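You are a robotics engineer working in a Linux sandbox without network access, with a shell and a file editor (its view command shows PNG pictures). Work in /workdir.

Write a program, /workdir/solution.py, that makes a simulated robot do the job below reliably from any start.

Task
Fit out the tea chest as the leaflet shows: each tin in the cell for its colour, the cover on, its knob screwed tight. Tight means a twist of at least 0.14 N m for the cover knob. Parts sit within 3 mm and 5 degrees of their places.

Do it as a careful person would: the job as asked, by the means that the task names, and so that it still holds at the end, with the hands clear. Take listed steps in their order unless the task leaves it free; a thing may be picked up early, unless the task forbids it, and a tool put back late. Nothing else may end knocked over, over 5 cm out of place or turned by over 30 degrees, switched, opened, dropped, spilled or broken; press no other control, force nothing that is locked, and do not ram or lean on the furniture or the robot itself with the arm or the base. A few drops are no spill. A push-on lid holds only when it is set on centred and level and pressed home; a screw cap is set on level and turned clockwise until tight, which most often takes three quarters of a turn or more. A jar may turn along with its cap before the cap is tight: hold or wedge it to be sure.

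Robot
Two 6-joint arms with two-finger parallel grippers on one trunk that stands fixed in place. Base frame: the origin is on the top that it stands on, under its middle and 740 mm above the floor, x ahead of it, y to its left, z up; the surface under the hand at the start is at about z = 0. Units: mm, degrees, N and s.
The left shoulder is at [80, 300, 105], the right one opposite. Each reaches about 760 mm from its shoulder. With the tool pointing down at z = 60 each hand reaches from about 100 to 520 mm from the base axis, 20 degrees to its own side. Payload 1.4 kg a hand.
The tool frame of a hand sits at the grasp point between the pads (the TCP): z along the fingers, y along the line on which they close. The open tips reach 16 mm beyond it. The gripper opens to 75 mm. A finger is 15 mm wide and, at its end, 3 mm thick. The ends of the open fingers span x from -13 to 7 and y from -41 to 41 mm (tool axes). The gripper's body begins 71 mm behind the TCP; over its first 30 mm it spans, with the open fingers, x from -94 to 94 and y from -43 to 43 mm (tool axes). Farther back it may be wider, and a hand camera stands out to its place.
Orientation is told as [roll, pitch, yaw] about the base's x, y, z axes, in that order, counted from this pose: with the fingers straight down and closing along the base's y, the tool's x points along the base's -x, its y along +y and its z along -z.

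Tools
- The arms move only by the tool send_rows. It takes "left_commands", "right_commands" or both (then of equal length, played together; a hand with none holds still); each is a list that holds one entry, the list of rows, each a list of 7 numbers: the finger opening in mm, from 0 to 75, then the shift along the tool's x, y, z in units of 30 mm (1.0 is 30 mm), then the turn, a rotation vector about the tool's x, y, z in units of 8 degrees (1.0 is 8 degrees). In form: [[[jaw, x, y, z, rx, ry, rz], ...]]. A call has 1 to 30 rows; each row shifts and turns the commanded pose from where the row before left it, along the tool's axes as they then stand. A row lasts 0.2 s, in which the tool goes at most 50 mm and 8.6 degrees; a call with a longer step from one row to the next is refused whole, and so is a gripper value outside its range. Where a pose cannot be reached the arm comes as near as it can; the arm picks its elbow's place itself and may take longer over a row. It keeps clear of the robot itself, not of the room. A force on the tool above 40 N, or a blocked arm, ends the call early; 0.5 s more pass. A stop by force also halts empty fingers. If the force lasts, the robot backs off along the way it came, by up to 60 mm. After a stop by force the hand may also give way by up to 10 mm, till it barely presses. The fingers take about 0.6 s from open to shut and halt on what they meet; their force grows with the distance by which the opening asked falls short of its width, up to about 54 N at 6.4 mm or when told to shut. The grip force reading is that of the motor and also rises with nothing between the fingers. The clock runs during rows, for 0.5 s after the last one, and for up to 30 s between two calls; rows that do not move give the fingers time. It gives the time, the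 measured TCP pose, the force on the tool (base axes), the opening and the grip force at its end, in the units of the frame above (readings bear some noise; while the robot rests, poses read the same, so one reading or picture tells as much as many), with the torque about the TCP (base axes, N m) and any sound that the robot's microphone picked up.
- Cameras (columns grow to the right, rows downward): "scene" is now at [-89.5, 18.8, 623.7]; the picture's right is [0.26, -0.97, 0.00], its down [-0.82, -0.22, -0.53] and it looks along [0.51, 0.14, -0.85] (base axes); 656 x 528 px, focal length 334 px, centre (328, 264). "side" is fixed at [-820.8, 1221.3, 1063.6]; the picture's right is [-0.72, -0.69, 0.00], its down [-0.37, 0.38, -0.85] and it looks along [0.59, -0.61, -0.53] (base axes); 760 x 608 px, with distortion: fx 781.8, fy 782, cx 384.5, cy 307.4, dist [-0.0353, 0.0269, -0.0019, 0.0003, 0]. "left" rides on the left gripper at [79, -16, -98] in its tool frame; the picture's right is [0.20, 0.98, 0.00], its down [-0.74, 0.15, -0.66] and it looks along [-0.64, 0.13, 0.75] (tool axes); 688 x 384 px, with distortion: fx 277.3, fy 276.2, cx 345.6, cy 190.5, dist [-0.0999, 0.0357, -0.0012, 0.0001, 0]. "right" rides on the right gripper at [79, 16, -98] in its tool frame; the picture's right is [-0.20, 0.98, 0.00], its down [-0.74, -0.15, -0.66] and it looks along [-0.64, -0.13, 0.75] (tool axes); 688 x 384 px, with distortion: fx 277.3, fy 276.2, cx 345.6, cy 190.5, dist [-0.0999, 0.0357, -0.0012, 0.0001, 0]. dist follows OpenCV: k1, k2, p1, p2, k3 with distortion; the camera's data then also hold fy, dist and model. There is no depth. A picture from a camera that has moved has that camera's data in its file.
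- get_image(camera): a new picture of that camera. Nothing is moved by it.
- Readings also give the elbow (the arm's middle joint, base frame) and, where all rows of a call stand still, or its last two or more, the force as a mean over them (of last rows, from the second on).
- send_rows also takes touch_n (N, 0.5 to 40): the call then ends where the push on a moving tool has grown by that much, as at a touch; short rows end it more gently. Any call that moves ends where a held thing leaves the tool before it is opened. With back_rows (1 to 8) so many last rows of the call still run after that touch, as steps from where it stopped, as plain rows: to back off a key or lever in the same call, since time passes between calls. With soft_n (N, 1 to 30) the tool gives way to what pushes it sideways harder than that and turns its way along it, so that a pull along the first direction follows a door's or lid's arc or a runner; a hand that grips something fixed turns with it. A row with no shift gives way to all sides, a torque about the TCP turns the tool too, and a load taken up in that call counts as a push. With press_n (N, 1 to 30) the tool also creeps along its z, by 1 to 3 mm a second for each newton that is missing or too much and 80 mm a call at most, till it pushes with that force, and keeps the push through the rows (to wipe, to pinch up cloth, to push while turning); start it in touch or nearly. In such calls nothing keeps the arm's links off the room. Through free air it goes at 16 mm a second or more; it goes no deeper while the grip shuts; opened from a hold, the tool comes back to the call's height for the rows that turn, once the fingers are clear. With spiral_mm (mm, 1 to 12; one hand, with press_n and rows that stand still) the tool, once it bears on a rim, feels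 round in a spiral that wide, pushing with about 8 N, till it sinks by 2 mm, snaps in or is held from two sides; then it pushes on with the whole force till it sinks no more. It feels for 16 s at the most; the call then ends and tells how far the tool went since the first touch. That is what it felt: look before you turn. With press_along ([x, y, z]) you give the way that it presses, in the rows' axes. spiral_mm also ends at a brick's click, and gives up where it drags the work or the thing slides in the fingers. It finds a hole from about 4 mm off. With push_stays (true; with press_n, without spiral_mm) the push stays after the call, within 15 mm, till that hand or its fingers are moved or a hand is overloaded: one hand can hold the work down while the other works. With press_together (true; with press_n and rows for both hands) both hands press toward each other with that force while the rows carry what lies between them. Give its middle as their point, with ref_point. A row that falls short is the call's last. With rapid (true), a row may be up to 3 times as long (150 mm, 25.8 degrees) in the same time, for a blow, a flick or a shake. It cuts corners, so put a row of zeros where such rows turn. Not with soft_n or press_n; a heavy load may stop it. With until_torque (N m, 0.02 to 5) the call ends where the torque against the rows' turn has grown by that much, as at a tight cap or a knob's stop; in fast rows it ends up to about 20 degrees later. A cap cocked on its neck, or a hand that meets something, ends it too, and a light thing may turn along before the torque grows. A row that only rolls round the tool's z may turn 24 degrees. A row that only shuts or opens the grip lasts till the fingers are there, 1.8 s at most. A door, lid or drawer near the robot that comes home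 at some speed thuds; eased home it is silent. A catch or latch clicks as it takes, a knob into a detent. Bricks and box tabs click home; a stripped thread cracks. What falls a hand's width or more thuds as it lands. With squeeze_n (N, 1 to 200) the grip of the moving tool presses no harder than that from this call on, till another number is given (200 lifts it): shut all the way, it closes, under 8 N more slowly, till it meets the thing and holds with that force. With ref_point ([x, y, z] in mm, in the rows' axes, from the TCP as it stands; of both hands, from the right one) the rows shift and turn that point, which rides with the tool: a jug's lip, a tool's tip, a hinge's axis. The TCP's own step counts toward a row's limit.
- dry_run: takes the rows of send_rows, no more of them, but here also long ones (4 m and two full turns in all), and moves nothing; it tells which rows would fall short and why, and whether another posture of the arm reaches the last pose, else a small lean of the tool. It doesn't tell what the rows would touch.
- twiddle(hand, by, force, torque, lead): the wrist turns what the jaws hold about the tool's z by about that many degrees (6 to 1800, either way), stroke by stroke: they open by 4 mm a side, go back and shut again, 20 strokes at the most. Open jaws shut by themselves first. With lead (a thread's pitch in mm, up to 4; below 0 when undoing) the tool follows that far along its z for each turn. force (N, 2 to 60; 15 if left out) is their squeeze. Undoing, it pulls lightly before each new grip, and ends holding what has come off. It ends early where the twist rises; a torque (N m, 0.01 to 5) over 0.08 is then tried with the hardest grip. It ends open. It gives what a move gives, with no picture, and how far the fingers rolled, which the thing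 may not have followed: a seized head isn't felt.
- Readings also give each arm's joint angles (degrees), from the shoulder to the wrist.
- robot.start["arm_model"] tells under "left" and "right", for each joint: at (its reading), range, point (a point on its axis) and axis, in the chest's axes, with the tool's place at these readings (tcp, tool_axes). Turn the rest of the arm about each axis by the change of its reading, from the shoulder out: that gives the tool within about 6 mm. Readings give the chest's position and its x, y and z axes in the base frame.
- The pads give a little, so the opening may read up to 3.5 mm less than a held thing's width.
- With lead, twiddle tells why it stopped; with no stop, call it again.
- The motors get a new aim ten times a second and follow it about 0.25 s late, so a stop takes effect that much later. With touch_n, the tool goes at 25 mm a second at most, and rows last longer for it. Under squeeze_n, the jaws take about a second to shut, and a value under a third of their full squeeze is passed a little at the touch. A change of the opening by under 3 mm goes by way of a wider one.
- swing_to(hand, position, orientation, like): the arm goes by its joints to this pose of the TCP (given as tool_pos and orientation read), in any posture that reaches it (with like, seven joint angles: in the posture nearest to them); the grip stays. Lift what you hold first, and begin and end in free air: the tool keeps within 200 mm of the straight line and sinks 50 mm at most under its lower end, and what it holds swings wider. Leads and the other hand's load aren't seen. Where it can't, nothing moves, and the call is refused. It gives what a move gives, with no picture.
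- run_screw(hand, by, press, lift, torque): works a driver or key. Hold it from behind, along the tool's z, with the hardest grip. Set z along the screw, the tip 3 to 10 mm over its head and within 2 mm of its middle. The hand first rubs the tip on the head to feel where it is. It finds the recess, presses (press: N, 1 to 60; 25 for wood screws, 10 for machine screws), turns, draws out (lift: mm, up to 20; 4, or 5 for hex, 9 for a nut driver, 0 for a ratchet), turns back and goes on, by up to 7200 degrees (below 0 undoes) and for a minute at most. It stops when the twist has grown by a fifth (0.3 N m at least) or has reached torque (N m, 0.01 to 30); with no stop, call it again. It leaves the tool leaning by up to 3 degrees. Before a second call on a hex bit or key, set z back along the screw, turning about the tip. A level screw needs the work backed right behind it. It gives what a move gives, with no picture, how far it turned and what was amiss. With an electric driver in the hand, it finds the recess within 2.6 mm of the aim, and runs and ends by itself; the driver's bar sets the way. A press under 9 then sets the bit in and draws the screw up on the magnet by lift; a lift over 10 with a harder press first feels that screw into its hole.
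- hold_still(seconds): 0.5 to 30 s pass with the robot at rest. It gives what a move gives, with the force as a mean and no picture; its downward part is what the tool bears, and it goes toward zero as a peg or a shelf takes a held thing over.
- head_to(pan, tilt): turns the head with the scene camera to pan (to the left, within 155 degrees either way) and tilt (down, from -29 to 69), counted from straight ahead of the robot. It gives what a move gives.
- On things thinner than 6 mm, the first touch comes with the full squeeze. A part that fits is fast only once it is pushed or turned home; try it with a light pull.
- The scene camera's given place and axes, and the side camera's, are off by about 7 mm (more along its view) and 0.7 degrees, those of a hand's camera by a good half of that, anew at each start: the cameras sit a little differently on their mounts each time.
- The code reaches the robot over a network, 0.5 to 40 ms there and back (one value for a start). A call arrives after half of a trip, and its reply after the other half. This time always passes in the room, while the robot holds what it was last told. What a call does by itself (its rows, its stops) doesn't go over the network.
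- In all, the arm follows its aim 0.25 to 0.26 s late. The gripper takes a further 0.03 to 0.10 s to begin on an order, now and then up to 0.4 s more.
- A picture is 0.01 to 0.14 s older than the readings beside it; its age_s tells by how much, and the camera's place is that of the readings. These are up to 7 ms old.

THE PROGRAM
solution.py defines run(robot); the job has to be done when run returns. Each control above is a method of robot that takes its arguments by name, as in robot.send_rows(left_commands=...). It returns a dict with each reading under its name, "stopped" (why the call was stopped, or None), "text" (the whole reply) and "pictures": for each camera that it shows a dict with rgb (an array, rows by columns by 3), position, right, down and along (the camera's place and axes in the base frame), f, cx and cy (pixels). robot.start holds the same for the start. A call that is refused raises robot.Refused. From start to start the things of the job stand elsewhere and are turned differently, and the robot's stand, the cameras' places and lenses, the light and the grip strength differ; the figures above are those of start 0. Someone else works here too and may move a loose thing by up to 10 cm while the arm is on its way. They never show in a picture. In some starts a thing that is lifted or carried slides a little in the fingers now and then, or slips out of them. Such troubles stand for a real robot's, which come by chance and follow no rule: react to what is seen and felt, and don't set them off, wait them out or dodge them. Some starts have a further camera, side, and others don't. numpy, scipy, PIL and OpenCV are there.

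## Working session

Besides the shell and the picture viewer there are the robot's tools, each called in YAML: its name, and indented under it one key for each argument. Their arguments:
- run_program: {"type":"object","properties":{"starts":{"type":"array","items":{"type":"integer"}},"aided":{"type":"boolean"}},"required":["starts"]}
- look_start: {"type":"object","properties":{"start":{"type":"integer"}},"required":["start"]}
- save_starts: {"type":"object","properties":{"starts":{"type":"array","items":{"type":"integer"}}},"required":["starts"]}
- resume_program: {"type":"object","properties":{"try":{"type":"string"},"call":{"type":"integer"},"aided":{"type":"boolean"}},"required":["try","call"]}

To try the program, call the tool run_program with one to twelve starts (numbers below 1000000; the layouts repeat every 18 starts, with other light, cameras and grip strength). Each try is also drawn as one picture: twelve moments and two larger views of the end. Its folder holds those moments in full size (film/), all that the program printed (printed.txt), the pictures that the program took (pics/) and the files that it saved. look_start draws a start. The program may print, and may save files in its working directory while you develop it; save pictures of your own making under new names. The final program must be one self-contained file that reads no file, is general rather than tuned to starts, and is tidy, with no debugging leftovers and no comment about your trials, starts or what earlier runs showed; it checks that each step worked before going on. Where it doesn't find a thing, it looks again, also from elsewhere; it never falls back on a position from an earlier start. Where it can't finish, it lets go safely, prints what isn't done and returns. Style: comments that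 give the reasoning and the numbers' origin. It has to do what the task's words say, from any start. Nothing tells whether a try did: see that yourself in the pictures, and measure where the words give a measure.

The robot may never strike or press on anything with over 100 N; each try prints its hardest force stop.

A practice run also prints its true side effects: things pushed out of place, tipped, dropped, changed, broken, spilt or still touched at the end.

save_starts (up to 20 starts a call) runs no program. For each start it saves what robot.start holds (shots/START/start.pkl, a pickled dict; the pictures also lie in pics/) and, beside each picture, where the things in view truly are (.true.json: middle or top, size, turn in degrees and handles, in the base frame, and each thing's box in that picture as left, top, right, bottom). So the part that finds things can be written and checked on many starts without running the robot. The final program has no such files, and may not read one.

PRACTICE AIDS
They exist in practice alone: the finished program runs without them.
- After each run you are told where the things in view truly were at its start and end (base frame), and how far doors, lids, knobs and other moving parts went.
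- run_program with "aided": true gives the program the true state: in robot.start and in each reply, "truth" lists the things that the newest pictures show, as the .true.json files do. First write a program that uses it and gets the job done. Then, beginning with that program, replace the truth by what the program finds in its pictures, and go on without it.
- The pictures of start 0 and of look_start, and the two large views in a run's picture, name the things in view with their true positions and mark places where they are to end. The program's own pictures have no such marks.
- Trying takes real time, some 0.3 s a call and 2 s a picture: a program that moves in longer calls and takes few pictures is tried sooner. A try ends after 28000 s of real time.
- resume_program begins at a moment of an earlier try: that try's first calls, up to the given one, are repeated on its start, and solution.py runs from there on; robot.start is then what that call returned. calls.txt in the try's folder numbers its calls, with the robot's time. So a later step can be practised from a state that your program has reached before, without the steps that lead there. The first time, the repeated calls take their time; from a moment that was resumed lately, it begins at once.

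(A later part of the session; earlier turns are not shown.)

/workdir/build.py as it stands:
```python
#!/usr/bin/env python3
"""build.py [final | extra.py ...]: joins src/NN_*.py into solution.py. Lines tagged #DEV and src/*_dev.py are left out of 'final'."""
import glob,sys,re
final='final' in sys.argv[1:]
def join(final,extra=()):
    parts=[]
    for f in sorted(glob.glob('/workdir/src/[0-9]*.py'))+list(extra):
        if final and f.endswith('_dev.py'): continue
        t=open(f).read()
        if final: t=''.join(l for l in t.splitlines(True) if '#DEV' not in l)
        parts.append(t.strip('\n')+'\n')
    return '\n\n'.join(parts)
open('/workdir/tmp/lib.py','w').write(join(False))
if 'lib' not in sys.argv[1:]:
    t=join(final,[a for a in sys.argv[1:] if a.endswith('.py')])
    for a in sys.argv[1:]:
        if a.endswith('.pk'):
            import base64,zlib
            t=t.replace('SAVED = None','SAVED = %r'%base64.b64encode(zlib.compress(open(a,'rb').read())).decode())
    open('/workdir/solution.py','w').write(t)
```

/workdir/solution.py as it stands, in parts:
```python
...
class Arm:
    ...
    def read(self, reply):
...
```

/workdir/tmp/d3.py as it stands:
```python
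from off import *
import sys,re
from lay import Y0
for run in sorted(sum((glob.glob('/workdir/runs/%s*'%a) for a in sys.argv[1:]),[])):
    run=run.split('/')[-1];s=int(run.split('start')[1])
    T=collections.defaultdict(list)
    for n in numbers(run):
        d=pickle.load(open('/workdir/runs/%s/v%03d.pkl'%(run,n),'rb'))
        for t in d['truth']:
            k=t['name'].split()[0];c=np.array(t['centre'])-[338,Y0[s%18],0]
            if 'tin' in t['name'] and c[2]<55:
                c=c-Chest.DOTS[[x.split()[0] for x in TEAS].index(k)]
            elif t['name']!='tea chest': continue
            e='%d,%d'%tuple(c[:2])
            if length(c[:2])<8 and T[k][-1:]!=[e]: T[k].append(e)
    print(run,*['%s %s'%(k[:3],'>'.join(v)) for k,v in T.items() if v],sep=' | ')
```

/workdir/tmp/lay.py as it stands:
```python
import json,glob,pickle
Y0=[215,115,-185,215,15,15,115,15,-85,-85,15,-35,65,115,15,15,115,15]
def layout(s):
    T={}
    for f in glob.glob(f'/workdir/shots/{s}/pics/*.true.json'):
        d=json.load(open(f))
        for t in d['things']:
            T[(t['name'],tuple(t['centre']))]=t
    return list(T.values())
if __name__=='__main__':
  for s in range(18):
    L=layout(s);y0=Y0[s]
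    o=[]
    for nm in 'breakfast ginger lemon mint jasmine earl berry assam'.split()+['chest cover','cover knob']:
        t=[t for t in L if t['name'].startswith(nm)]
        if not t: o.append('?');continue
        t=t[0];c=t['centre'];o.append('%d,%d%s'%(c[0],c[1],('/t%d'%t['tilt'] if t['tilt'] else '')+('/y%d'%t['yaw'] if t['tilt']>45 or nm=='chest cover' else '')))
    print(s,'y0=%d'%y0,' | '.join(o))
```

```bash
cd /workdir && cat src/70_handling.py
```

```text
# ---------------------------------------------------------------- picking and putting

# One carry: a hold (see there) is taken on the part at its start and let go at its goal.
Move = collections.namedtuple("Move", "cost arm hold start goal is_last")


class Handling(Bench):
    """Chooses holds, takes parts up and sets them down."""

    HOVER = 38.0  # over a hold: the tips are then about 20 mm over the part

    # ------------------------------------------------------------ planning

    @property
    def holder(self):
        return next((arm for arm in self.arms if arm.load), None)

    def holds(self, part):
        """The holds on a part; if it is in a hand, first the one that it has now."""
        return ([inverse(self.holder.grip)] if self.holder else []) + part.holds()

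    def awkwardness(self, arm, part, tools, opening, rise):
        """For some poses of the tool, how awkward it is to hold a part there and to draw off
        by a rise: near 0 in plenty of room, about 10 where it is tight, inf where it can't be."""
        costs, postures = np.full(len(tools), np.inf), {}
        # The hand comes from above, and its pads lean by 30 degrees at most.
        for number in np.flatnonzero((tools[:, 2, 2] < -0.45) & (np.abs(tools[:, 2, 1]) < 0.52)):
            tool = tools[number]
            low = arm.calibration.joints(tool)
            high = arm.calibration.joints(drawn_off(tool, rise)) if leeway(low) > 3 else None
            if leeway(high) > 3:
                own = min(arm.own_gap(low, opening + 4), arm.own_gap(high, opening + 4))
                if own > 3:
                    postures[number] = low
                    costs[number] = (12 / min(leeway(low), leeway(high)) + 8 * np.exp(-own / 6)
                                     + 15 * (1 + tool[2, 2]) + 8 * abs(tool[2, 1])
                                     + max(0, 55 - high[2]) / 3  # stretched out, the arm aims badly
                                     + sum(8 * np.exp(-length(low - joints) / 40)
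                                           for one, joints in self.mishaps if one is arm))
        if postures:
            near = [thing for thing in self.obstacles(arm, part) if thing.distance(tools[0, :3, 3]) < 400]
            gaps = arm.gaps(postures.values(), near, opening + 4)
            if length(tools[0, :3, 3] - shoulder(-arm.side)) < 250:
                gaps = np.vstack([gaps, self.elbow_room(arm, postures.values()) - APART - 10])
            costs[list(postures)] += np.where(gaps > 0, 7 * np.exp(-gaps / 3) + 2 * np.exp(-gaps / 12), np.inf).sum(0)
        return costs

    def options(self, part, pose, rise=HOVER):
        """For each arm and hold that works on a part at a pose: how awkward it is, and on
        which twin of the pose it is least so."""
        twins, holds, options = np.array(part.twins(pose)), np.array(self.holds(part)), {}
        openings = np.array([part.openings(hold)[0] for hold in holds])
        for arm, opening in itertools.product(self.arms, set(openings)):
            numbers = np.flatnonzero(openings == opening)
            tools = (twins @ holds[numbers, None]).reshape(-1, 4, 4)
            costs = self.awkwardness(arm, part, tools, opening, rise).reshape(len(numbers), -1)
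            options.update({(arm, number): (cost.min() + part.frailty(holds[number]), twins[cost.argmin()])
                            for number, cost in zip(numbers, costs) if cost.min() < np.inf})
        return options

    def free_spots(self, part, rest, count):
        """Level places in front of the robot with much room around them, far apart and in easy
        reach. The first one suits both arms."""
        spots = self.spots[::7]
        spots = spots[(self.board.distance(spots) < 70) & (spots[:, 0] > 150)]
        under, around_it = spots[:, None] + 50 * circle(8), spots[:, None] + carry(rest, part.skin())
        level = self.grounded(under)[..., 2].min(1) == self.grounded(np.hstack([under, around_it]))[..., 2].max(1)
        reach = np.array([length((spots - shoulder(arm.side))[:, :2]) for arm in self.arms])
        around = [thing for thing in self.obstacles(self.arms[0], part) if thing not in (self.worktop, self.board)]
        middles = spots[:, None] + part.footprint @ rest[:3, :3].T + 20 * Z
        room = np.min([thing.distance(middles) for thing in around], (0, 2))
        worth = (np.minimum(room, 110) - np.abs(reach - 370).min(0) / 6 - length(spots - part.place) / 15
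                 - 1000 * ~(level & (room > 45)))
        chosen = [(worth - np.maximum(reach.max(0) - 430, 0) / 2).argmax()]
        while len(chosen) < count:
            worth = worth - 100 * np.exp(-length(spots - spots[chosen[-1]]) / 120)
            chosen.append(worth.argmax())
        return [spots[number] for number in set(chosen) if level[number] and room[number] > 45]

    def plan(self, part, ends):
        """The first move of the easiest way to one of some ends, each given by its options.
        Where no hold serves both there and here, the part is set down on the way, standing
        or lying, and taken anew."""
        taking = {(self.holder, 0): (0, part.pose)} if self.holder else self.options(part, part.pose)
        holds, stops = self.holds(part), []
        onward = collections.defaultdict(lambda: (np.inf, None, False))  # from each hold: cost, goal, is_last

        def offer(options, further, is_last):
            for key, (cost, twin) in options.items():
                if cost + further < onward[key][0]:
                    onward[key] = cost + further, twin, is_last

        def easiest(options):
            return min((Move(cost + onward[key][0], key[0], holds[key[1]], twin, *onward[key][1:])
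                        for key, (cost, twin) in options.items()),
                       key=lambda move: move.cost, default=Move(np.inf, *[None] * 5))

        for end in ends:
            offer(end, 0, True)
        for rests, bearable in ((part.stances(), 20), (part.upsets(), 32)):
            if taking and rests and easiest(taking).cost > bearable:
                stops += self.stops(part, rests)
                for stop in stops * 3:  # up to three stops in a row, each counting 5
                    offer(stop, 5 + easiest(stop).cost, False)
        move = easiest(taking)
        note('plan', part.name, len(taking), '%.1f' % move.cost, *(() if move.cost == np.inf else (move.arm.name, 'home' if move.is_last else (move.goal[:3, 3].round(), move.goal[:3, 2]), 'tilt %.0f' % angle_between(move.hold[:3, 2], -Z), move.hold[:3, 3].round(), move.arm.calibration.joints(move.start @ move.hold).round(), move.arm.calibration.joints(move.goal @ move.hold).round())))  #DEV
        return move

    def stops(self, part, rests):
        """The options of a part at some free spots."""
        return [self.options(part, frame(spot) @ rest) for rest in rests for spot in self.free_spots(part, rest, 4)]

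    def make_room(self, part):
        """Sets aside another part if that makes a part much easier to take."""
        def ease():
            return min((cost for cost, _ in self.options(part, part.pose).values()), default=np.inf)

        cramped = ease()
        for other in sorted(self.things(part, *self.done), key=lambda one: one.distance(part.place)):
            if other.stances() and other.distance(part.place) < 200:
                pose, other.pose = other.pose, None
                freed, other.pose = ease(), pose
                if freed + 10 < cramped:
                    move = self.plan(other, self.stops(other, other.stances() + other.upsets()[:-1:3]))
                    if move.cost < 40:
                        self.take(other, move)
                        self.set_down(move.arm, move.goal)
                        return True
        return False

    # ------------------------------------------------------------ measuring on the way

    def refit(self, part, view, doubt=None):
        """Corrects a part's pose from a close view. False if it isn't about there."""
        ground = self.grounded(part.place) + FLOOR * Z * self.chest.encloses(part.place)
        variants = part.variants(part.pose, ground) if doubt is None else [(part.pose, doubt, 0)]
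        fits = {Fit(part, [view], guess, doubt, self.things(part)): handicap for guess, doubt, handicap in variants}
        fit = max(fits, key=lambda one: (one.share + one.merit) / 2 + 0.02 * one.lines - fits[one])
        pose = part.twin_like(fit.pose, part.pose)
        note('refit', part.name, change_between(part.pose, pose).round(1), fit.count, 'merit %.2f share %.2f exposed %.2f lines %d' % (fit.merit, fit.share, fit.exposed, fit.lines), np.array([f.share for f in fits]))  #DEV
        # A glare may bleach it and the fingers may hide much of it, so its edges count most.
        is_there = fit.merit > part.ENOUGH or fit.share > 0.65 and (fit.merit > 0.15 or fit.lines > 8)
        if is_there:
            part.pose = pose
        return is_there

    def refit_chest(self, view):
        """The chest stands loose, and what is left of the arm's error differs from place to
        place, so it is measured again wherever something goes in."""
        chest = self.chest
        level = frame([*chest.place[:2], BOARD_TOP], spin(heading(chest.pose[:3, 0]) * Z))
        fit = Fit(chest, [view], level, [3, 3, 1.5, 0.35, 0.35, 1], self.things(chest))
        note('chest', change_between(level, fit.pose), fit.count, '%.2f' % fit.share, np.sqrt(np.diag(fit.spread)))  #DEV
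        if fit.share < 0.45 or fit.count < (20 if fit.share > 0.8 else 30):
            return False
        chest.pose = fit.pose
        return True

    def refit_load(self, arm, view):
        """Corrects how the load sits in the fingers. False if it can't be made out there."""
        part, best, wide = arm.load, Find(0.45, None), [4, 1, 4, 1, 4, 1]
        # The wide searches are for a part that has slid, or has swung about the pads. They
        # are sooner misled, so they must fit better.
        searches = [(0, 1, 0), (0, wide, 0.08), (0, 0.6, 0.04)]
        for swing, scale, handicap in searches + [(swing, wide, 0.2) for swing in (25, -25, 50, -50, 75, -75)]:
            guess = nudged(arm.tool, [0, 0, 5, 0, swing, 0]) @ raised(arm.grip, -5)
            fit = Fit(part, [view], guess, part.HELD_DOUBT * scale, self.things(part))
            is_gripped = Thing(part.name, fit.pose, part.solids).distance(carry(arm.tool, (TIP - 3) * Z)) < 1
            note('load', part.name, change_between(part.pose, fit.pose), fit.count, '%.2f' % fit.share, is_gripped, 'w', arm.opening)  #DEV
            if (is_gripped or fit.share > 0.85) and fit.share - handicap > best.merit:
                best = Find(fit.share - handicap, fit.pose)
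            if best.merit > 0.8 - handicap:
                break
        if best.pose is not None:
            part.pose, arm.grip = best.pose, inverse(arm.tool) @ best.pose
        return best.pose is not None

    def measure_load(self, arm):
        """Measures the load, and gives the view. If it has swung far, the move must be planned anew."""
        view, expected = self.hand_view(arm), arm.load.pose
        if not (self.refit_load(arm, view) and arm.load.is_near(arm.load.pose, expected, 25, 15)):
            raise Setback("the %s doesn't sit in the fingers as it did" % arm.load.name)
        return view

    # ------------------------------------------------------------ taking and leaving

    def check_neighbours(self, part, close_view):
        """Someone may have moved a thing that stood near the part, and so perhaps under the
        hand. Those that the hand's camera can't see are looked at with the head."""
        unchecked = [other for other in self.things(part) if other.stances() and other.distance(part.place) < 170]
        views = itertools.chain([close_view], self.scene_views([heading(part.place - self.mast[-1].place)]))
        for view, doubt in zip(views, ([3, 3, 2, 3, 3, 2], [8, 8, 4, 3, 3, 2])):
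            fits = [Fit(other, [view], other.pose, doubt, self.things(other)) for other in unchecked]
            note('   neighbours', view is close_view, *['%s %.2f %.2f' % (fit.thing.name[:3], fit.exposed, fit.merit) for fit in fits])  #DEV
            for fit in fits:
                if fit.exposed > 0.6 and fit.merit < 0.1:
                    raise Missing(fit.thing)
            unchecked = [fit.thing for fit in fits if fit.exposed <= 0.6 and fit.merit < fit.thing.ENOUGH]
            if not unchecked:
                break

    def sight(self, part, move):
        """Brings the hand over a part and measures the part from there."""
        arm, part.pose = move.arm, move.start
        least = part.openings(move.hold)[0]

        def awkwardness():
            return self.awkwardness(arm, part, np.array([part.pose @ move.hold]), least, self.HOVER)[0]

        planned, hover = awkwardness(), arm.reach(drawn_off(part.pose @ move.hold, self.HOVER))
        # The wider the fingers are open, the less of the part they hide.
        arm.jaw = max(np.linspace(OPEN, least, 5), key=lambda jaw: min(self.room(arm, part, hover, jaw), 14))
        self.travel(arm, arm.lifted(hover, 20))
        for _ in range(3):
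            expected = part.pose
            arm.glide(drawn_off(part.pose @ move.hold, self.HOVER))
            view = self.hand_view(arm)
            if not self.refit(part, view):
                raise Missing(part)
            if awkwardness() > planned + 6:
                raise Setback("the %s lies otherwise than it seemed" % part.name)
            if part.is_near(part.pose, expected, 4, 4):
                break
        self.check_neighbours(part, view)

    def room(self, arm, part, posture, opening):
        return min(arm.clearances([posture], self.obstacles(arm, part, self.worktop, self.board), opening)[0],
                   2 * arm.own_gap(posture, opening))

    def take(self, part, move):
        """Grips a part and lifts it."""
        arm = move.arm
        self.attempt = arm, arm.reach(move.start @ move.hold)
        self.sight(part, move)
        tool, (least, most) = part.pose @ move.hold, part.openings(move.hold)
        # The fingers go down half way between the part and whatever is beside it.
        arm.jaw = max(np.linspace(most, least, 5),
                      key=lambda jaw: min(self.room(arm, part, arm.reach(tool), jaw), 3 + (jaw - least) / 2))
        arm.settle(drawn_off(tool, self.HOVER - 8), TIP * Z, 1.0 + (arm.jaw - least) / 12)
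        arm.glide(tool, 40)
        miss = change_between(tool, arm.tool)
        note('at hold', miss.round(1), arm.jaw)  #DEV
        if length(miss[:3]) > 6:
            raise Setback("the fingers don't get round the %s" % part.name)
        if length(miss[[0, 2]]) > 1.5:
            arm.settle(tool, TIP * Z, 1.0)
        self.origin = arm.tool
        arm.set_jaw(0)
        note('gripped', arm.opening, change_between(self.origin, arm.tool).round(1))  #DEV
        if arm.is_empty:
            raise Missing(part)
        # Closing centres the part between the pads, and leaves it as it was along them.
        along = change_between(self.origin, tool) * [1, 0, 1, 0, 1, 0]
        arm.bear(part, nudged(np.eye(4), along) @ inverse(move.hold))
        if part in self.dividers and part.rails:
            self.racks.append(Thing("rack", part.pose, part.rails))
            part.rails = []
        self.attempt, self.fumbles = (arm, arm.reach(move.goal @ move.hold)), 0
        arm.glide(drawn_off(arm.tool, part.ABOVE if self.chest.encloses(part.place) else self.HOVER - 8), 50)

    def let_go(self, arm, opening, rise):
        """Takes the strain off the arm, so that it doesn't spring, opens and draws off."""
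        arm.relax()
        arm.bear(None)
        arm.set_jaw(opening)
        arm.glide(drawn_off(arm.tool, rise), 50)

    def come_over(self, arm, tool):
        """Carries the load to over a pose: if the arm can, so high that it may have swung down."""
        overs = [drawn_off(tool, rise) for rise in (65, 55, 45, self.HOVER - 8)]
        over = next((over for over in overs if leeway(arm.calibration.joints(over)) > 3
                     and self.room(arm, arm.load, arm.reach(over), arm.opening) > 10), overs[-1])
        self.travel(arm, arm.reach(over))

    def set_down(self, arm, goal):
        self.come_over(arm, goal @ inverse(arm.grip))
        self.check_neighbours(arm.load, self.measure_load(arm))
        self.lower(arm, goal @ inverse(arm.grip))

    def put_back(self, arm):
        self.come_over(arm, self.origin)
        self.lower(arm, self.origin)

    def lower(self, arm, tool):
        """Lowers the load step by step until it bears on something with about 4 N, and lets go of it."""
        for rise in np.linspace(arm.tool[2, 3] - tool[2, 3], -7, 7)[1:]:
            aim = drawn_off(tool, rise)
            arm.push([aim], 2)
            if arm.tool[2, 3] > aim[2, 3] + 8 and arm.load in self.dividers:  # caught on the rack's edge
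                arm.push([frame(aside * arm.load.pose[:3, 1]) @ aim for aside in (7, -7, 0)], 4)
            note('   lower', '%.1f' % rise, arm.tool[:3, 3] - aim[:3, 3])  #DEV
            if arm.tool[2, 3] > aim[2, 3] + 8:
                break
        self.let_go(arm, arm.load.openings(inverse(arm.grip))[1], self.HOVER)
```

```bash
cd /workdir && cat tmp/e1.py && ./build.py tmp/e1.py && python3 -c "import ast;ast.parse(open('solution.py').read())" && cat src/80_fitting.py src/90_job.py
```

```text
def run(robot):
    def steps(job):
        try:
            for p in job.parts:
                if p not in job.done:
                    job.fit(p)
        except Setback as e:
            note('NOT DONE', e)
        job.finish()
    drive(robot, steps)
# ---------------------------------------------------------------- putting parts in


class Fitting(Handling):
    """How each kind of part goes into its place. Heights count from the part's place."""

    def home_of(self, part, model):
        """The part's place in the chest, turned as nearly like a model pose as it may be."""
        return part.twin_like(self.chest.pose @ part.home, model)

    def seat(self):
        """The knob's pose when it is screwed down."""
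        return self.cover.pose @ inverse(self.cover.home) @ self.knob.home

    def measure(self, arm):
        """Measures the load and the chest in one picture, so that the camera's error cancels."""
        if not self.refit_chest(self.measure_load(arm)):
            raise Missing(self.chest)

    # ------------------------------------------------------------ dividers

    def insert_divider(self, arm, home):
        """The grooves leave 0.6 mm a side, less than the arm can be aimed. So the near end is
        dipped inside the chest and rubbed along the wall until it snaps into its groove;
        then the far end is swung about it until that drops in too. The rim is at a height
        of 40, and the grooves are 3.5 mm deep."""
        divider = arm.load
        corner = np.array([divider.half, 0, -divider.HALF_HEIGHT])
        corners = np.array([corner, corner * [-1, 1, 1]])

        def aim(along, aside, height, far_aside, far_height):
            """The tool's pose that puts the two lower corners so far from their places."""
            turn = spin(np.degrees([0, far_height - height, aside - far_aside]) / (2 * divider.half))
            return home @ frame(corner + [along, aside, height], turn) @ frame(-corner) @ inverse(arm.grip)

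        def offsets():
            """How far the near and the far corner are from their places: along, aside, up."""
            return carry(inverse(home) @ divider.pose, corners) - corners

        self.travel(arm, arm.reach(aim(-14, 0, 58, 0, 82)))
        arm.glide(aim(-14, 0, 48, 0, 70))
        self.measure(arm)
        home = self.home_of(divider, home)
        arm.settle(aim(-12, 0, 44, 0, 66), carry(arm.grip, corner), 2.0)
        arm.settle(aim(-10, 0, 31, 0, 54), carry(arm.grip, corner), 1.0)
        arm.push([aim(4, 0, 31, 0, 54)], 4)
        # Once in the groove, the near end stops following the rubbing and has gone forward.
        for width in (4, 7, 10):
            ends = []
            for side in (width, -width, width):
                arm.push([aim(5, side, 31, side, 54)], 4)
                ends.append(offsets()[0, 1])
            note('   rub', np.array(ends), offsets().round(1).ravel())  #DEV
            if abs(ends[2] - ends[1]) < 3 and (offsets()[0, 0] > -3 or width == 10):
                break
        else:
            raise Setback("the %s doesn't find its groove" % divider.name)
        groove = np.mean(ends[1:])
        for width in (4, 8, 12):
            arm.push([aim(5, groove, 31, groove, 44)], 3)
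            for side, height in ((0, 34), (width, 30), (-width, 28), (width, 26), (0, 24)):
                arm.push([aim(5, groove, 31, groove + side, height)], 4)
            note('   swing', offsets().round(1).ravel())  #DEV
            if offsets()[1, 2] < 33.5:
                break
        else:
            raise Setback("the far end of the %s doesn't find its groove" % divider.name)
        far = offsets()[1, 1]
        for height in (20, 10, 0, -8):
            arm.push([aim(0, groove, height, far, height)], 3)
        for depth in (-8, -14, -20):  # if it sticks, it is joggled under a push of 4 to 10 N
            if offsets()[:, 2].max() > 3:
                arm.push([aim(along, groove + side, depth, far + side, depth - 8)
                          for along, side in ((6, 0), (0, 6), (-6, 0), (0, -6), (0, 0))], 2)
        note('   down', offsets().round(1).ravel())  #DEV
        if offsets()[:, 2].max() > 4:
            raise Setback("the %s doesn't go all the way down" % divider.name)
        self.let_go(arm, divider.LOOSE, 40)

    # ------------------------------------------------------------ tins

    def lower_tin(self, arm, home):
        """A cell leaves 2 mm a side; its edges are at a height of 38 to 40."""
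        tin = arm.load
        # The tin comes in from the side that is away from its neighbours, which stand higher.
        ways = [home[:3, 3] - carry(self.chest.pose, other.home[:3, 3]) for other in self.tins if other in self.done]
        away = sum((unit(way) for way in ways if length(way) < 1.25 * PITCH), np.zeros(3))
        self.travel(arm, arm.reach(frame(12 * away + (tin.ABOVE + 4) * Z) @ home @ inverse(arm.grip)))
        arm.glide(raised(home @ inverse(arm.grip), tin.ABOVE))
        self.measure(arm)
        tool, foot = self.home_of(tin, home) @ inverse(arm.grip), carry(arm.grip, -35 * Z)

        def miss():
            return carry(arm.tool, foot) - carry(tool, foot)

        arm.settle(raised(tool, 44), foot, 0.9)
        arm.push([raised(tool, 26)], 4)
        # If it has come down on an edge, it is slid about on that in a spiral until it drops in.
        for offsets in np.split(np.linspace(4, 12, 24)[:, None] * circle(24, 0, 3 * 360), 8):
            note('   tin', miss())  #DEV
            if miss()[2] < 32.5:
                break
            arm.push([frame(offset - miss() * [0.7, 0.7, 0]) @ raised(tool, 27) for offset in offsets], 3)
        else:
            raise Setback("the %s doesn't go into its cell" % tin.name)
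        # It is centred just over the floor, and set down so lightly that it doesn't skid.
        for _ in range(3):
            arm.settle(raised(tool, 3), foot, 0.6, 30)
            arm.push([raised(tool, -0.7)], 3)
            note('   tin', miss())  #DEV
            if length(miss()[:2]) < 1.3:
                break
        self.let_go(arm, tin.LOOSE, 32)

    # ------------------------------------------------------------ cover

    def lower_cover(self, arm, home):
        """The cover has 2 mm a side around the walls, whose top is at a height of 40. It hangs
        by its stud, where it can turn in the fingers, so it is measured anew for each try."""
        cover = arm.load
        self.travel(arm, arm.reach(raised(home @ inverse(arm.grip), cover.ABOVE)))
        self.measure(arm)
        arm.settle(raised(self.home_of(cover, home) @ inverse(arm.grip), 76), arm.grip[:3, 3], 3)  # over the tins
        for _ in range(6):
            arm.glide(raised(self.home_of(cover, home) @ inverse(arm.grip), 50), 40)
            self.measure(arm)
            home = self.home_of(cover, home)
            tool = home @ inverse(arm.grip)
            arm.settle(raised(tool, 44), arm.grip[:3, 3], 0.6)
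            arm.push([raised(tool, 28)], 6)
            note('   cover', change_between(home, cover.pose), arm.force)  #DEV
            if change_between(home, cover.pose)[2] < 33:
                break
        else:
            raise Setback("the cover doesn't go over the chest")
        arm.push([raised(tool, -12)], 8)
        note('   cover', change_between(home, cover.pose), arm.force)  #DEV
        if change_between(home, cover.pose)[2] > 5:
            raise Setback("the cover doesn't go all the way down")
        self.let_go(arm, cover.LOOSE, 32)

    # ------------------------------------------------------------ knob

    def lower_knob(self, arm, home):
        """Sets the knob on the stud and gives it a first turn, so that it stays there. On its
        thread it stops at a height of 6, on the stud's tip at more than 11."""
        knob = arm.load
        self.travel(arm, arm.reach(raised(home @ inverse(arm.grip), knob.ABOVE)))
        for _ in range(4):
            view = self.measure_load(arm)
            self.cover.pose = self.chest.pose @ self.cover.home
            self.refit(self.cover, view, [2, 2, 0.4, 0.4, 0.4, 1])
            home = knob.twin_like(self.seat(), home)
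            tool = home @ inverse(arm.grip)
            arm.settle(raised(tool, 17), carry(arm.grip, -16 * Z), 0.6)
            arm.push([raised(tool, 10), raised(tool, -2)], 4)
            miss = change_between(home, knob.pose)
            note('   knob', miss, arm.force)  #DEV
            if miss[2] < 9.5 and length(miss[:2]) < 3.5:
                break
            arm.glide(raised(tool, knob.ABOVE - 8))
        else:
            raise Setback("the knob doesn't go over the stud")
        arm.push(self.stroke(arm, raised(home, 2), inverse(arm.grip), 0), 2)
        self.let_go(arm, knob.LOOSE, 25)

    def stroke(self, arm, axle, grasp, back=80):
        """The tool's poses, 8 degrees apart, for as long a clockwise turn about the stud as the
        arm can make, beginning up to so many degrees back."""
        obstacles = self.obstacles(arm, self.knob)

        def is_free(tool):
            joints = arm.calibration.joints(tool)
            return (min(leeway(joints), leeway(arm.calibration.joints(raised(tool, 30)))) > 2
                    and arm.clearances([joints], obstacles, self.knob.LOOSE)[0] > 3)

        def sweep(yaws):
            return list(itertools.takewhile(is_free, (axle @ frame(axes=spin(yaw * Z)) @ grasp for yaw in yaws)))

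        return sweep(range(8, back + 1, 8))[::-1] + [axle @ grasp] + sweep(range(-8, -81, -8))

    def sight_knob(self, arm):
        """Measures the knob on its stud. Gives its height, or None if it can't be made out."""
        self.knob.pose = raised(self.seat(), 3)
        if self.refit(self.knob, self.hand_view(arm), [2.5, 2.5, 3, 1, 1, 1]):
            note('KNOB', self.knob.place - self.seat()[:3, 3])  #DEV
            return self.knob.place[2] - self.seat()[2, 3]
        return None

    def wind(self, arm, tools):
        """Turns the knob through one stroke. Gives the twist against a clockwise turn, in N m."""
        now = np.argmin([length(change_between(tool, arm.tool)[3:]) for tool in tools])
        arm.move([arm.reach(tool) for tool in tools[now::-1]], 200)
        arm.anchor()
        arm.set_jaw(0, squeeze_n=20)  # the pads then slip round a seated knob, and the thread is safe
        arm.push(tools[1:], 1)
        twist = arm.moment[2]
        note('   stroke', twist, arm.opening, change_between(tools[-1], arm.tool))  #DEV
        if arm.is_empty:
            raise Missing(self.knob)
        arm.set_jaw(self.knob.LOOSE, squeeze_n=200)
        return twist

    def tighten(self, arm, axle, grasp):
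        """Turns the knob in small steps with the full grip. True if it holds against that.
        Friction adds up to 0.1 N m to the reading, so 0.14 are sure from a steady 0.24 on.
        Mostly it soon reads 0.4, where it is left, lest the chest turn on the board."""
        arm.move([arm.reach(tool) for tool in self.stroke(arm, axle, grasp, 0)[::-1]], 200)
        arm.settle(axle @ grasp, 0 * Z, 1.5)
        arm.set_jaw(0)
        twists = []
        for yaw in np.arange(-1.5, -30, -1.5):
            arm.push([axle @ frame(axes=spin(yaw * Z)) @ grasp], 2)
            twists.append(arm.moment[2])
            if twists[-1] > 0.4 or len(twists) > 4 and max(twists) < 0.17:
                break
        note('   tighten', np.array(twists))  #DEV
        arm.relax()
        arm.set_jaw(self.knob.LOOSE)
        return twists[-1] > 0.4 or np.median(twists) > 0.24

    def screw_knob(self):
        """Runs the knob down its six turns of thread, and then tightens it."""
        knob, middle = self.knob, self.seat()[:3, 3] + 2 * Z
        arm = min(self.arms, key=lambda one: length(middle - carry(one.calibration.foot(), shoulder(one.side))))
        axle = frame(middle, spin(heading(shoulder(arm.side) - middle) * Z))
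        grasp = max((hold(7 * Z, 6 * Z, tilt) for tilt in range(0, 31, 5)),
                    key=lambda one: len(self.stroke(arm, axle, one)))
        arm.jaw = knob.WIDE
        self.travel(arm, arm.reach(raised(axle @ grasp, 30)))
        self.sight_knob(arm)
        axle[:2, 3] = knob.place[:2]
        tools = self.stroke(arm, axle, grasp)
        if len(tools) < 4:
            raise Setback("the %s arm has no room to turn the knob" % arm.name)
        arm.glide(axle @ grasp)
        step = 8 * (len(tools) - 1)
        for turned in range(step, 9 * 360, step):
            if (self.wind(arm, tools) > 0.15 or turned > 6 * 360) and self.tighten(arm, axle, grasp):
                break
        else:
            raise Setback("the knob doesn't get tight")
        arm.glide(raised(axle @ grasp, 30), 50)
        height = self.sight_knob(arm)
        if height is None:
            raise Missing(knob)
        if height > 3.5:  # it has jammed at the thread's start; a turn back frees it
            arm.glide(axle @ grasp)
            for _ in range(0, 360, step):
                self.wind(arm, tools[::-1])
            raise Setback("the knob jams before it is down")
# ---------------------------------------------------------------- the job


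class Job(Fitting):
    """The leaflet's steps: each one is checked, and done anew if it went wrong."""

    # ------------------------------------------------------------ checking

    def place_of(self, part):
        """The pose that a part should have once it is put in; for the knob, part way down its thread."""
        return raised(self.seat(), 4) if part is self.knob else self.chest.pose @ part.home

    def confirm(self, part, views):
        """Checks, in some views or else from further places, that a part sits where it should.
        Grooves, cells and walls leave it either within 3 mm of that or far off."""
        for view in itertools.chain(views, self.close_views(carry(self.place_of(part), part.probes.mean(0)))):
            if part is self.knob or self.refit_chest(view):
                part.pose = home = part.twin_like(self.place_of(part), part.pose)
                if self.refit(part, view, [2, 2, 2, 1, 1, 1]) and part.is_near(part.pose, home, 5, 4):
                    return
                note('confirm', part.name, False, change_between(home, part.pose))  #DEV
        raise Missing(part)

    def has_arrived(self, part):
        """Whether a part that was last known close over its place sits in it."""
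        if part.pose is None or length((part.place - self.place_of(part)[:3, 3])[:2]) > 20:
            return False
        with contextlib.suppress(Missing):
            self.confirm(part, [])
            return True
        return False

    def wants_centring(self, part):
        """A tin in a corner of its cell is more than the allowed 3 mm off, and a picture tells
        its place to 0.5 mm. So from 2 mm on it is put in anew, if the fingers can get at it."""
        return (part in self.tins and length((part.place - self.place_of(part)[:3, 3])[:2]) > 2
                and bool(self.options(part, part.pose, part.ABOVE)))

    def measure_tins(self):
        """From over the cover's stud, the tins hide nearly all of the chest. So they are
        measured in it once more, from the side, and their lids then stand in for it."""
        chest, places = self.chest, collections.defaultdict(list)
        for view in self.close_views(chest.place + 60 * Z, distances=(200, 280)):
            if self.refit_chest(view):
                for tin in self.tins:
                    chest.single_out(tin)
                    self.refit(tin, view, [1.5, 1.5, 0.6, 0.5, 0.5, 0.01])
                    places[tin].append(carry(inverse(chest.pose), tin.place))
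                    tin.pose = chest.pose @ frame(np.median(places[tin], 0))
                    chest.take_in(tin)

    def check_tins(self):
        """A tin may have been nudged while its neighbours went in."""
        self.measure_tins()
        for _ in range(3):
            strays = 0
            for tin in self.tins:
                self.chest.single_out(tin)
                if self.wants_centring(tin):
                    strays += 1
                    self.persist(functools.partial(self.bring, tin), tin)
                self.chest.take_in(tin)
            if not strays:
                break
            self.measure_tins()

    # ------------------------------------------------------------ recovering

    def back_out(self):
        """Gets the hands out of whatever they were at. Nothing on the worktop is over 140 mm high."""
        for arm in self.arms:
            if not arm.load and arm.jaw == 0:
                arm.set_jaw(min(arm.opening + 10, OPEN), squeeze_n=200)
            if arm.tool[2, 3] < 140:
                with contextlib.suppress(Setback):
                    arm.move([arm.lifted(arm.joints, height) for height in (15, 30, 45)], 50)

    def recover(self, part, doubtful):
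        """After a setback: puts back a load that keeps failing, and looks again for what is in doubt."""
        arm = self.holder
        load = arm and arm.load
        self.back_out()
        checkpoint(self, 'recover')  #DEV
        self.fumbles += 1
        if self.holder and (self.fumbles > 2 or load is not part or not self.refit_load(arm, self.hand_view(arm))):
            self.put_back(arm)
        for thing in (self.chest, *self.parts):
            is_lost = thing.pose is None and thing in (self.chest, part)
            if (is_lost or thing in (doubtful, load)) and not (self.holder and thing is load):
                if not (thing is part and self.has_arrived(part)):
                    self.find_again(thing)

    def persist(self, step, part):
        """Does a step, and after each setback looks again and begins it anew, ten times at most."""
        self.mishaps, setback = [], Missing(part) if part.pose is None else None
        for _ in range(10):
            self.attempt = None
            try:
                if setback:
                    self.recover(part, setback.thing)
                return step()
            except Setback as latest:
                note('SETBACK', latest, truth(part.name))  #DEV
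                # A thing that goes missing once says nothing against the way that was tried.
                if self.attempt and (setback or not latest.thing):
                    self.mishaps.append(self.attempt)
                setback = latest
                if self.vain_searches > 1:  # it may have rolled off the worktop
                    break
        raise setback

    # ------------------------------------------------------------ the steps

    def bring(self, part):
        """Brings a part to its place, in as many moves as that takes."""
        put = {Divider: self.insert_divider, Tin: self.lower_tin, Cover: self.lower_cover,
               Knob: self.lower_knob}[type(part)]
        views = []
        for moves in range(8):
            if views or not self.holder and part.is_near(part.pose, self.place_of(part), 7, 6):
                self.confirm(part, views)
                if moves > 3 or not self.wants_centring(part):
                    return
                note('CENTRE', part.name)  #DEV
                views = []
            move = self.plan(part, [self.options(part, self.place_of(part), part.ABOVE)])
            if move.cost > 35 and not self.holder and self.make_room(part):  # thrice the usual cost
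                continue
            if move.cost == np.inf:
                raise Setback("no hold brings the %s to its place" % part.name, part)
            if not self.holder:
                self.take(part, move)
                checkpoint(self, 'held ' + part.name)  #DEV
            if move.is_last:
                put(move.arm, move.goal)
                views = [self.hand_view(move.arm)]
            else:
                self.set_down(move.arm, move.goal)
        raise Setback("the %s doesn't come into a hold that takes it to its place" % part.name)

    def fasten_knob(self):
        """Screws the knob tight, and first sets it on again if it has come off."""
        if not self.knob.is_near(self.knob.pose, self.place_of(self.knob), 7, 6) or self.holder:
            self.bring(self.knob)
        self.screw_knob()

    def fit(self, part):
        """Does the leaflet's step for one part."""
        if part is self.cover:
            self.check_tins()
        self.persist(functools.partial(self.bring, part), part)
        if part is self.knob:
            checkpoint(self, 'on stud')  #DEV
            self.persist(self.fasten_knob, part)
        elif part is not self.cover:
            self.chest.take_in(part)
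        self.done.append(part)
        checkpoint(self, part.name)  #DEV

    def finish(self):
        """Puts back what is still in a hand, and takes the hands out of the way."""
        for _ in range(3):
            with contextlib.suppress(Setback, self.robot.Refused):
                self.back_out()
                if self.holder:
                    self.put_back(self.holder)
                for arm in self.arms:
                    self.rest(arm)
                return


def run(robot):
    job = Job(robot)
    try:
        job.survey()
        for part in job.parts:
            job.fit(part)
    except (Setback, robot.Refused) as trouble:
        left = [part.name for part in job.parts if part not in job.done]
        print("Gave up: %s. Not done: %s." % (trouble, ", ".join(left)))
    job.finish()
```

run_program:
  starts: [91,92,95,98,101]
  aided: true

```text
start 91: the program ran to its end; ended at 1368 s after 904 calls; force stops 0; side effects: none; picture: runs/038_start91/film.png
truly, at the start (base frame, mm): long divider middle [478.0, 115.0, 27.0], turned -90.0 degrees; short divider middle [248.0, 415.0, 27.0], turned -90.0 degrees; short divider middle [293.0, 415.0, 27.0], turned -90.0 degrees; short divider middle [338.0, 415.0, 27.0], turned -90.0 degrees; breakfast tea tin middle [450.0, -247.0, 43.0], turned 13.0 degrees; ginger tea tin middle [185.0, 255.0, 40.0], turned -68.0 degrees; lemon tea tin middle [364.0, -136.0, 43.0], turned 100.0 degrees; mint tea tin middle [182.0, -133.0, 39.0], turned -102.0 degrees; jasmine tea tin middle [150.0, -319.0, 24.0], turned -82.0 degrees; earl grey tea tin middle [364.0, -377.0, 35.0], turned -32.0 degrees; berry tea tin middle [286.0, -241.0, 43.0], turned 87.0 degrees; assam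 tea tin middle [620.0, -171.0, 35.0], turned 86.0 degrees; chest cover middle [443.0, 407.0, 56.0], turned -90.0 degrees; cover knob middle [218.0, 53.0, 24.0], turned 63.0 degrees; sugar pot lid middle [255.0, 867.0, 15.0], turned -90.0 degrees; tea chest middle [338.0, 115.0, 33.0], turned -90.0 degrees
truly, at the end (base frame, mm): long divider middle [338.0, 115.0, 37.0], turned -90.0 degrees; short divider middle [338.0, 59.0, 37.0], turned 0.0 degrees; short divider middle [338.0, 115.0, 37.0], turned 180.0 degrees; short divider middle [338.0, 171.0, 37.0], turned 180.0 degrees; breakfast tea tin middle [366.0, 198.0, 53.0], turned 35.0 degrees; ginger tea tin middle [366.0, 144.0, 53.0], turned 2.0 degrees; lemon tea tin middle [364.0, 87.0, 53.0], turned 172.0 degrees; mint tea tin middle [365.0, 31.0, 53.0], turned -169.0 degrees; jasmine tea tin middle [309.0, 199.0, 53.0], turned 133.0 degrees; earl grey tea tin middle [309.0, 142.0, 53.0], turned 6.0 degrees; berry tea tin middle [310.0, 86.0, 53.0], turned 151.0 degrees; assam tea tin middle [310.0, 31.0, 53.0], turned 117.0 degrees; chest cover middle [338.0, 115.0, 66.0], turned -91.0 degrees; cover knob middle [338.0, 115.0, 117.0], turned -52.0 degrees; tea chest middle [338.0, 115.0, 33.0], turned -90.0 degrees; prep board middle [363.0, 115.0, 11.0], turned -90.0 degrees

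start 92: the program ran to its end; ended at 1294 s after 905 calls; force stops 0; side effects: none; picture: runs/038_start92/film.png
truly, at the start (base frame, mm): long divider middle [478.0, -185.0, 27.0], turned -90.0 degrees; short divider middle [248.0, 115.0, 27.0], turned -90.0 degrees; short divider middle [293.0, 115.0, 27.0], turned -90.0 degrees; short divider middle [338.0, 115.0, 27.0], turned -90.0 degrees; breakfast tea tin middle [427.0, -544.0, 43.0], turned 105.0 degrees; ginger tea tin middle [215.0, -332.0, 43.0], turned -119.0 degrees; lemon tea tin middle [153.0, -605.0, 24.0], turned 88.0 degrees; mint tea tin middle [315.0, -571.0, 43.0], turned 118.0 degrees; jasmine tea tin middle [515.0, -482.0, 43.0], turned -5.0 degrees; earl grey tea tin middle [155.0, -512.0, 24.0], turned 89.0 degrees; berry tea tin middle [257.0, -413.0, 43.0], turned 38.0 degrees; assam tea tin middle [415.0, -453.0, 43.0], turned -27.0 degrees; chest cover middle [443.0, 107.0, 56.0], turned -90.0 degrees; cover knob middle [86.0, -91.0, 16.0], turned 54.0 degrees; sugar pot lid middle [255.0, 567.0, 15.0], turned -90.0 degrees; tea chest middle [338.0, -185.0, 33.0], turned -90.0 degrees
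truly, at the end (base frame, mm): long divider middle [338.0, -186.0, 37.0], turned 90.0 degrees; short divider middle [338.0, -242.0, 37.0], turned 180.0 degrees; short divider middle [338.0, -129.0, 37.0], turned 180.0 degrees; short divider middle [338.0, -185.0, 37.0], turned 180.0 degrees; breakfast tea tin middle [365.0, -101.0, 53.0], turned -170.0 degrees; ginger tea tin middle [366.0, -157.0, 53.0], turned 11.0 degrees; lemon tea tin middle [365.0, -213.0, 53.0], turned -23.0 degrees; mint tea tin middle [366.0, -269.0, 53.0], turned 167.0 degrees; jasmine tea tin middle [310.0, -100.0, 53.0], turned 69.0 degrees; earl grey tea tin middle [310.0, -156.0, 53.0], turned -7.0 degrees; berry tea tin middle [310.0, -214.0, 53.0], turned 1.0 degrees; assam tea tin middle [309.0, -269.0, 53.0], turned -40.0 degrees; chest cover middle [338.0, -185.0, 66.0], turned -91.0 degrees; cover knob middle [338.0, -185.0, 117.0], turned 42.0 degrees; tea chest middle [338.0, -185.0, 33.0], turned -90.0 degrees; prep board middle [363.0, -185.0, 11.0], turned -90.0 degrees

start 95: the program ran to its end; ended at 1478 s after 883 calls; force stops 0; side effects: none; picture: runs/038_start95/film.png
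truly, at the start (base frame, mm): long divider middle [478.0, 15.0, 27.0], turned -90.0 degrees; short divider middle [248.0, 315.0, 27.0], turned -90.0 degrees; short divider middle [293.0, 315.0, 27.0], turned -90.0 degrees; short divider middle [338.0, 315.0, 27.0], turned -90.0 degrees; breakfast tea tin middle [372.0, -159.0, 43.0], turned -110.0 degrees; ginger tea tin middle [211.0, -121.0, 43.0], turned 80.0 degrees; lemon tea tin middle [116.0, -191.0, 35.0], turned -79.0 degrees; mint tea tin middle [256.0, -260.0, 43.0], turned -163.0 degrees; jasmine tea tin middle [268.0, -469.0, 24.0], turned -176.0 degrees; earl grey tea tin middle [481.0, -293.0, 43.0], turned 93.0 degrees; berry tea tin middle [156.0, -290.0, 35.0], turned -123.0 degrees; assam tea tin middle [453.0, -366.0, 43.0], turned -68.0 degrees; chest cover middle [519.0, 369.0, 56.0], turned -35.0 degrees; cover knob middle [132.0, 262.0, 16.0], turned 150.0 degrees; prep board middle [363.0, 15.0, 11.0], turned -90.0 degrees; tea chest middle [338.0, 15.0, 33.0], turned -90.0 degrees
truly, at the end (base frame, mm): long divider middle [338.0, 15.0, 37.0], turned -90.0 degrees; short divider middle [338.0, -41.0, 37.0], turned 180.0 degrees; short divider middle [337.0, 16.0, 37.0], turned 180.0 degrees; short divider middle [338.0, 71.0, 37.0], turned -180.0 degrees; breakfast tea tin middle [366.0, 99.0, 53.0], turned 153.0 degrees; ginger tea tin middle [364.0, 43.0, 53.0], turned 92.0 degrees; lemon tea tin middle [365.0, -12.0, 53.0], turned -174.0 degrees; mint tea tin middle [366.0, -69.0, 53.0], turned -68.0 degrees; jasmine tea tin middle [309.0, 99.0, 53.0], turned -128.0 degrees; earl grey tea tin middle [310.0, 43.0, 53.0], turned 85.0 degrees; berry tea tin middle [309.0, -12.0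, 53.0], turned -149.0 degrees; assam tea tin middle [310.0, -70.0, 53.0], turned 2.0 degrees; chest cover middle [338.0, 15.0, 66.0], turned -91.0 degrees; cover knob middle [338.0, 15.0, 117.0], turned 20.0 degrees; tea chest middle [338.0, 15.0, 33.0], turned -90.0 degrees; prep board middle [363.0, 15.0, 11.0], turned -90.0 degrees

start 98: the program ran to its end; ended at 1350 s after 907 calls; force stops 0; side effects: none; picture: runs/038_start98/film.png
truly, at the start (base frame, mm): long divider middle [478.0, -85.0, 27.0], turned -90.0 degrees; short divider middle [248.0, 215.0, 27.0], turned -90.0 degrees; short divider middle [293.0, 215.0, 27.0], turned -90.0 degrees; short divider middle [338.0, 215.0, 27.0], turned -90.0 degrees; breakfast tea tin middle [156.0, -296.0, 35.0], turned 164.0 degrees; ginger tea tin middle [461.0, -277.0, 43.0], turned -85.0 degrees; lemon tea tin middle [352.0, -374.0, 43.0], turned -53.0 degrees; mint tea tin middle [368.0, -567.0, 24.0], turned -180.0 degrees; jasmine tea tin middle [182.0, -94.0, 39.0], turned -121.0 degrees; earl grey tea tin middle [567.0, -400.0, 24.0], turned -93.0 degrees; berry tea tin middle [445.0, -487.0, 43.0], turned 173.0 degrees; assam tea tin middle [122.0, -195.0, 35.0], turned 104.0 degrees; chest cover middle [534.0, 248.0, 55.0], turned 4.0 degrees; cover knob middle [205.0, 108.0, 24.0], turned -156.0 degrees; prep board middle [363.0, -85.0, 11.0], turned -90.0 degrees; tea chest middle [338.0, -85.0, 33.0], turned -90.0 degrees
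truly, at the end (base frame, mm): long divider middle [337.0, -86.0, 37.0], turned -90.0 degrees; short divider middle [337.0, -142.0, 37.0], turned -180.0 degrees; short divider middle [337.0, -30.0, 37.0], turned 0.0 degrees; short divider middle [338.0, -86.0, 37.0], turned -1.0 degrees; breakfast tea tin middle [366.0, -3.0, 53.0], turned 116.0 degrees; ginger tea tin middle [365.0, -58.0, 53.0], turned 81.0 degrees; lemon tea tin middle [364.0, -115.0, 53.0], turned 54.0 degrees; mint tea tin middle [366.0, -169.0, 53.0], turned -17.0 degrees; jasmine tea tin middle [310.0, -2.0, 53.0], turned 55.0 degrees; earl grey tea tin middle [310.0, -57.0, 53.0], turned 32.0 degrees; berry tea tin middle [308.0, -114.0, 53.0], turned -39.0 degrees; assam tea tin middle [309.0, -169.0, 53.0], turned 136.0 degrees; chest cover middle [338.0, -87.0, 66.0], turned -91.0 degrees; cover knob middle [338.0, -87.0, 117.0], turned 155.0 degrees; tea chest middle [338.0, -86.0, 33.0], turned -90.0 degrees; prep board middle [363.0, -85.0, 11.0], turned -90.0 degrees

start 101: the program ran to its end; ended at 1169 s after 741 calls; force stops 0; side effects: none; picture: runs/038_start101/film.png
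truly, at the start (base frame, mm): long divider middle [478.0, -35.0, 27.0], turned -90.0 degrees; short divider middle [248.0, 265.0, 27.0], turned -90.0 degrees; short divider middle [293.0, 265.0, 27.0], turned -90.0 degrees; short divider middle [338.0, 265.0, 27.0], turned -90.0 degrees; breakfast tea tin middle [436.0, -403.0, 43.0], turned 99.0 degrees; ginger tea tin middle [466.0, -267.0, 43.0], turned 15.0 degrees; lemon tea tin middle [210.0, -82.0, 43.0], turned -35.0 degrees; mint tea tin middle [61.0, -138.0, 35.0], turned 56.0 degrees; jasmine tea tin middle [154.0, -163.0, 24.0], turned 93.0 degrees; earl grey tea tin middle [376.0, -227.0, 43.0], turned -45.0 degrees; berry tea tin middle [340.0, -402.0, 43.0], turned 152.0 degrees; assam tea tin middle [207.0, -482.0, 40.0], turned 13.0 degrees; chest cover middle [458.0, 318.0, 56.0], turned -89.0 degrees; cover knob middle [231.0, 138.0, 24.0], turned -34.0 degrees; tea chest middle [338.0, -35.0, 33.0], turned -90.0 degrees; prep board middle [363.0, -35.0, 11.0], turned -90.0 degrees
truly, at the end (base frame, mm): long divider middle [338.0, -35.0, 37.0], turned -90.0 degrees; short divider middle [338.0, -91.0, 37.0], turned 0.0 degrees; short divider middle [338.0, -35.0, 37.0], turned 0.0 degrees; short divider middle [338.0, 21.0, 37.0], turned 0.0 degrees; breakfast tea tin middle [366.0, 49.0, 53.0], turned 172.0 degrees; ginger tea tin middle [367.0, -6.0, 53.0], turned 80.0 degrees; lemon tea tin middle [366.0, -62.0, 53.0], turned 87.0 degrees; mint tea tin middle [366.0, -118.0, 53.0], turned 175.0 degrees; jasmine tea tin middle [310.0, 47.0, 53.0], turned -179.0 degrees; earl grey tea tin middle [309.0, -7.0, 53.0], turned -28.0 degrees; berry tea tin middle [311.0, -62.0, 53.0],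 turned 157.0 degrees; assam tea tin middle [309.0, -119.0, 53.0], turned 149.0 degrees; chest cover middle [338.0, -35.0, 66.0], turned -91.0 degrees; cover knob middle [338.0, -35.0, 117.0], turned -84.0 degrees; tea chest middle [338.0, -35.0, 33.0], turned -90.0 degrees; prep board middle [363.0, -35.0, 11.0], turned -90.0 degrees
```

```bash
cd /workdir && ./sm 038 && cd tmp && OMP_NUM_THREADS=1 python3 d3.py 038 2>&1 | tail -20
```

```text
== 038_start101: [739 1166] knob real
[442 630] SETBACK the jasmine tin lies otherwise than it seemed [([154, -163, 24], 93, 90)]
== 038_start91: [902 1365] knob real
[280 398] SETBACK the ginger tin isn't where it was expected [([248, 415, 27], -90, 0), ([338, 115, 37], -180, 0), ([338, 171, 37], -180, 0)]
[303 433] SETBACK the ginger tin isn't where it was expected [([248, 415, 27], -90, 0), ([338, 115, 37], -180, 0), ([338, 171, 37], -180, 0)]
[326 465] SETBACK the ginger tin isn't where it was expected [([248, 415, 27], -90, 0), ([338, 115, 37], -180, 0), ([338, 171, 37], -180, 0)]
[350 498] SETBACK the ginger tin isn't where it was expected [([248, 415, 27], -90, 0), ([338, 115, 37], -180, 0), ([338, 171, 37], -180, 0)]
[384 549] SETBACK the ginger tin isn't where it was expected [([248, 415, 27], -90, 0), ([338, 115, 37], -180, 0), ([338, 171, 37], -180, 0)]
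== 038_start92: [903 1291] knob real
[378 505] TRUTH moved berry tea tin [257, -413, 43] [352, -394, 43] 2 0
[415 562] SETBACK the berry tin isn't where it was expected [([315, -571, 43], 118, 0)]
[505 692] SETBACK something holds the right arm back [([334, -137, 125], -37, 16)]
== 038_start95: [881 1474] knob real
[693 1049] SETBACK the knob lies otherwise than it seemed [([132, 262, 16], 150, 180)]
[699 1084] SETBACK the knob lies otherwise than it seemed [([132, 262, 16], 150, 180)]
== 038_start98: [905 1347] knob real
038_start101 | tea 0,0 | bre 0,0 | gin 1,1 | lem 0,1 | min 0,1 | jas 0,-2 | ear -1,0 | ber 0,1>1,1 | ass -1,0
038_start91 | tea 0,0 | bre 0,-1>-1,-1>0,-1 | gin 0,0>0,1 | lem -2,0 | min -1,0 | jas -2,0>-1,0 | ear -1,-1 | ber 0,-1 | ass 0,0
038_start92 | tea 0,0 | bre -1,1>-1,0 | gin -1,-1>2,1>2,0>-1,0>0,0 | lem -1,-2>-1,0>-1,-1>-1,0 | min 0,1>0,0 | jas -1,0>-1,2>-1,1>0,1 | ear -1,1>0,1 | ber 0,-1 | ass -1,0
038_start95 | tea 0,0 | bre 0,0 | gin -2,0>-1,0>-2,0 | lem 0,0>2,2>-1,1 | min 0,0 | jas -1,0 | ear -1,0>0,0 | ber -1,0>-1,1 | ass 0,2>0,-1
038_start98 | tea 0,0>-1,0>-1,-1>0,-1 | bre 0,-1>0,-2 | gin -1,0>-1,-1 | lem -2,-1>-2,-2 | min 1,-3>0,0 | jas 0,-1 | ear 0,0 | ber -2,-3>-2,-1 | ass -2,-1>-1,0
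```

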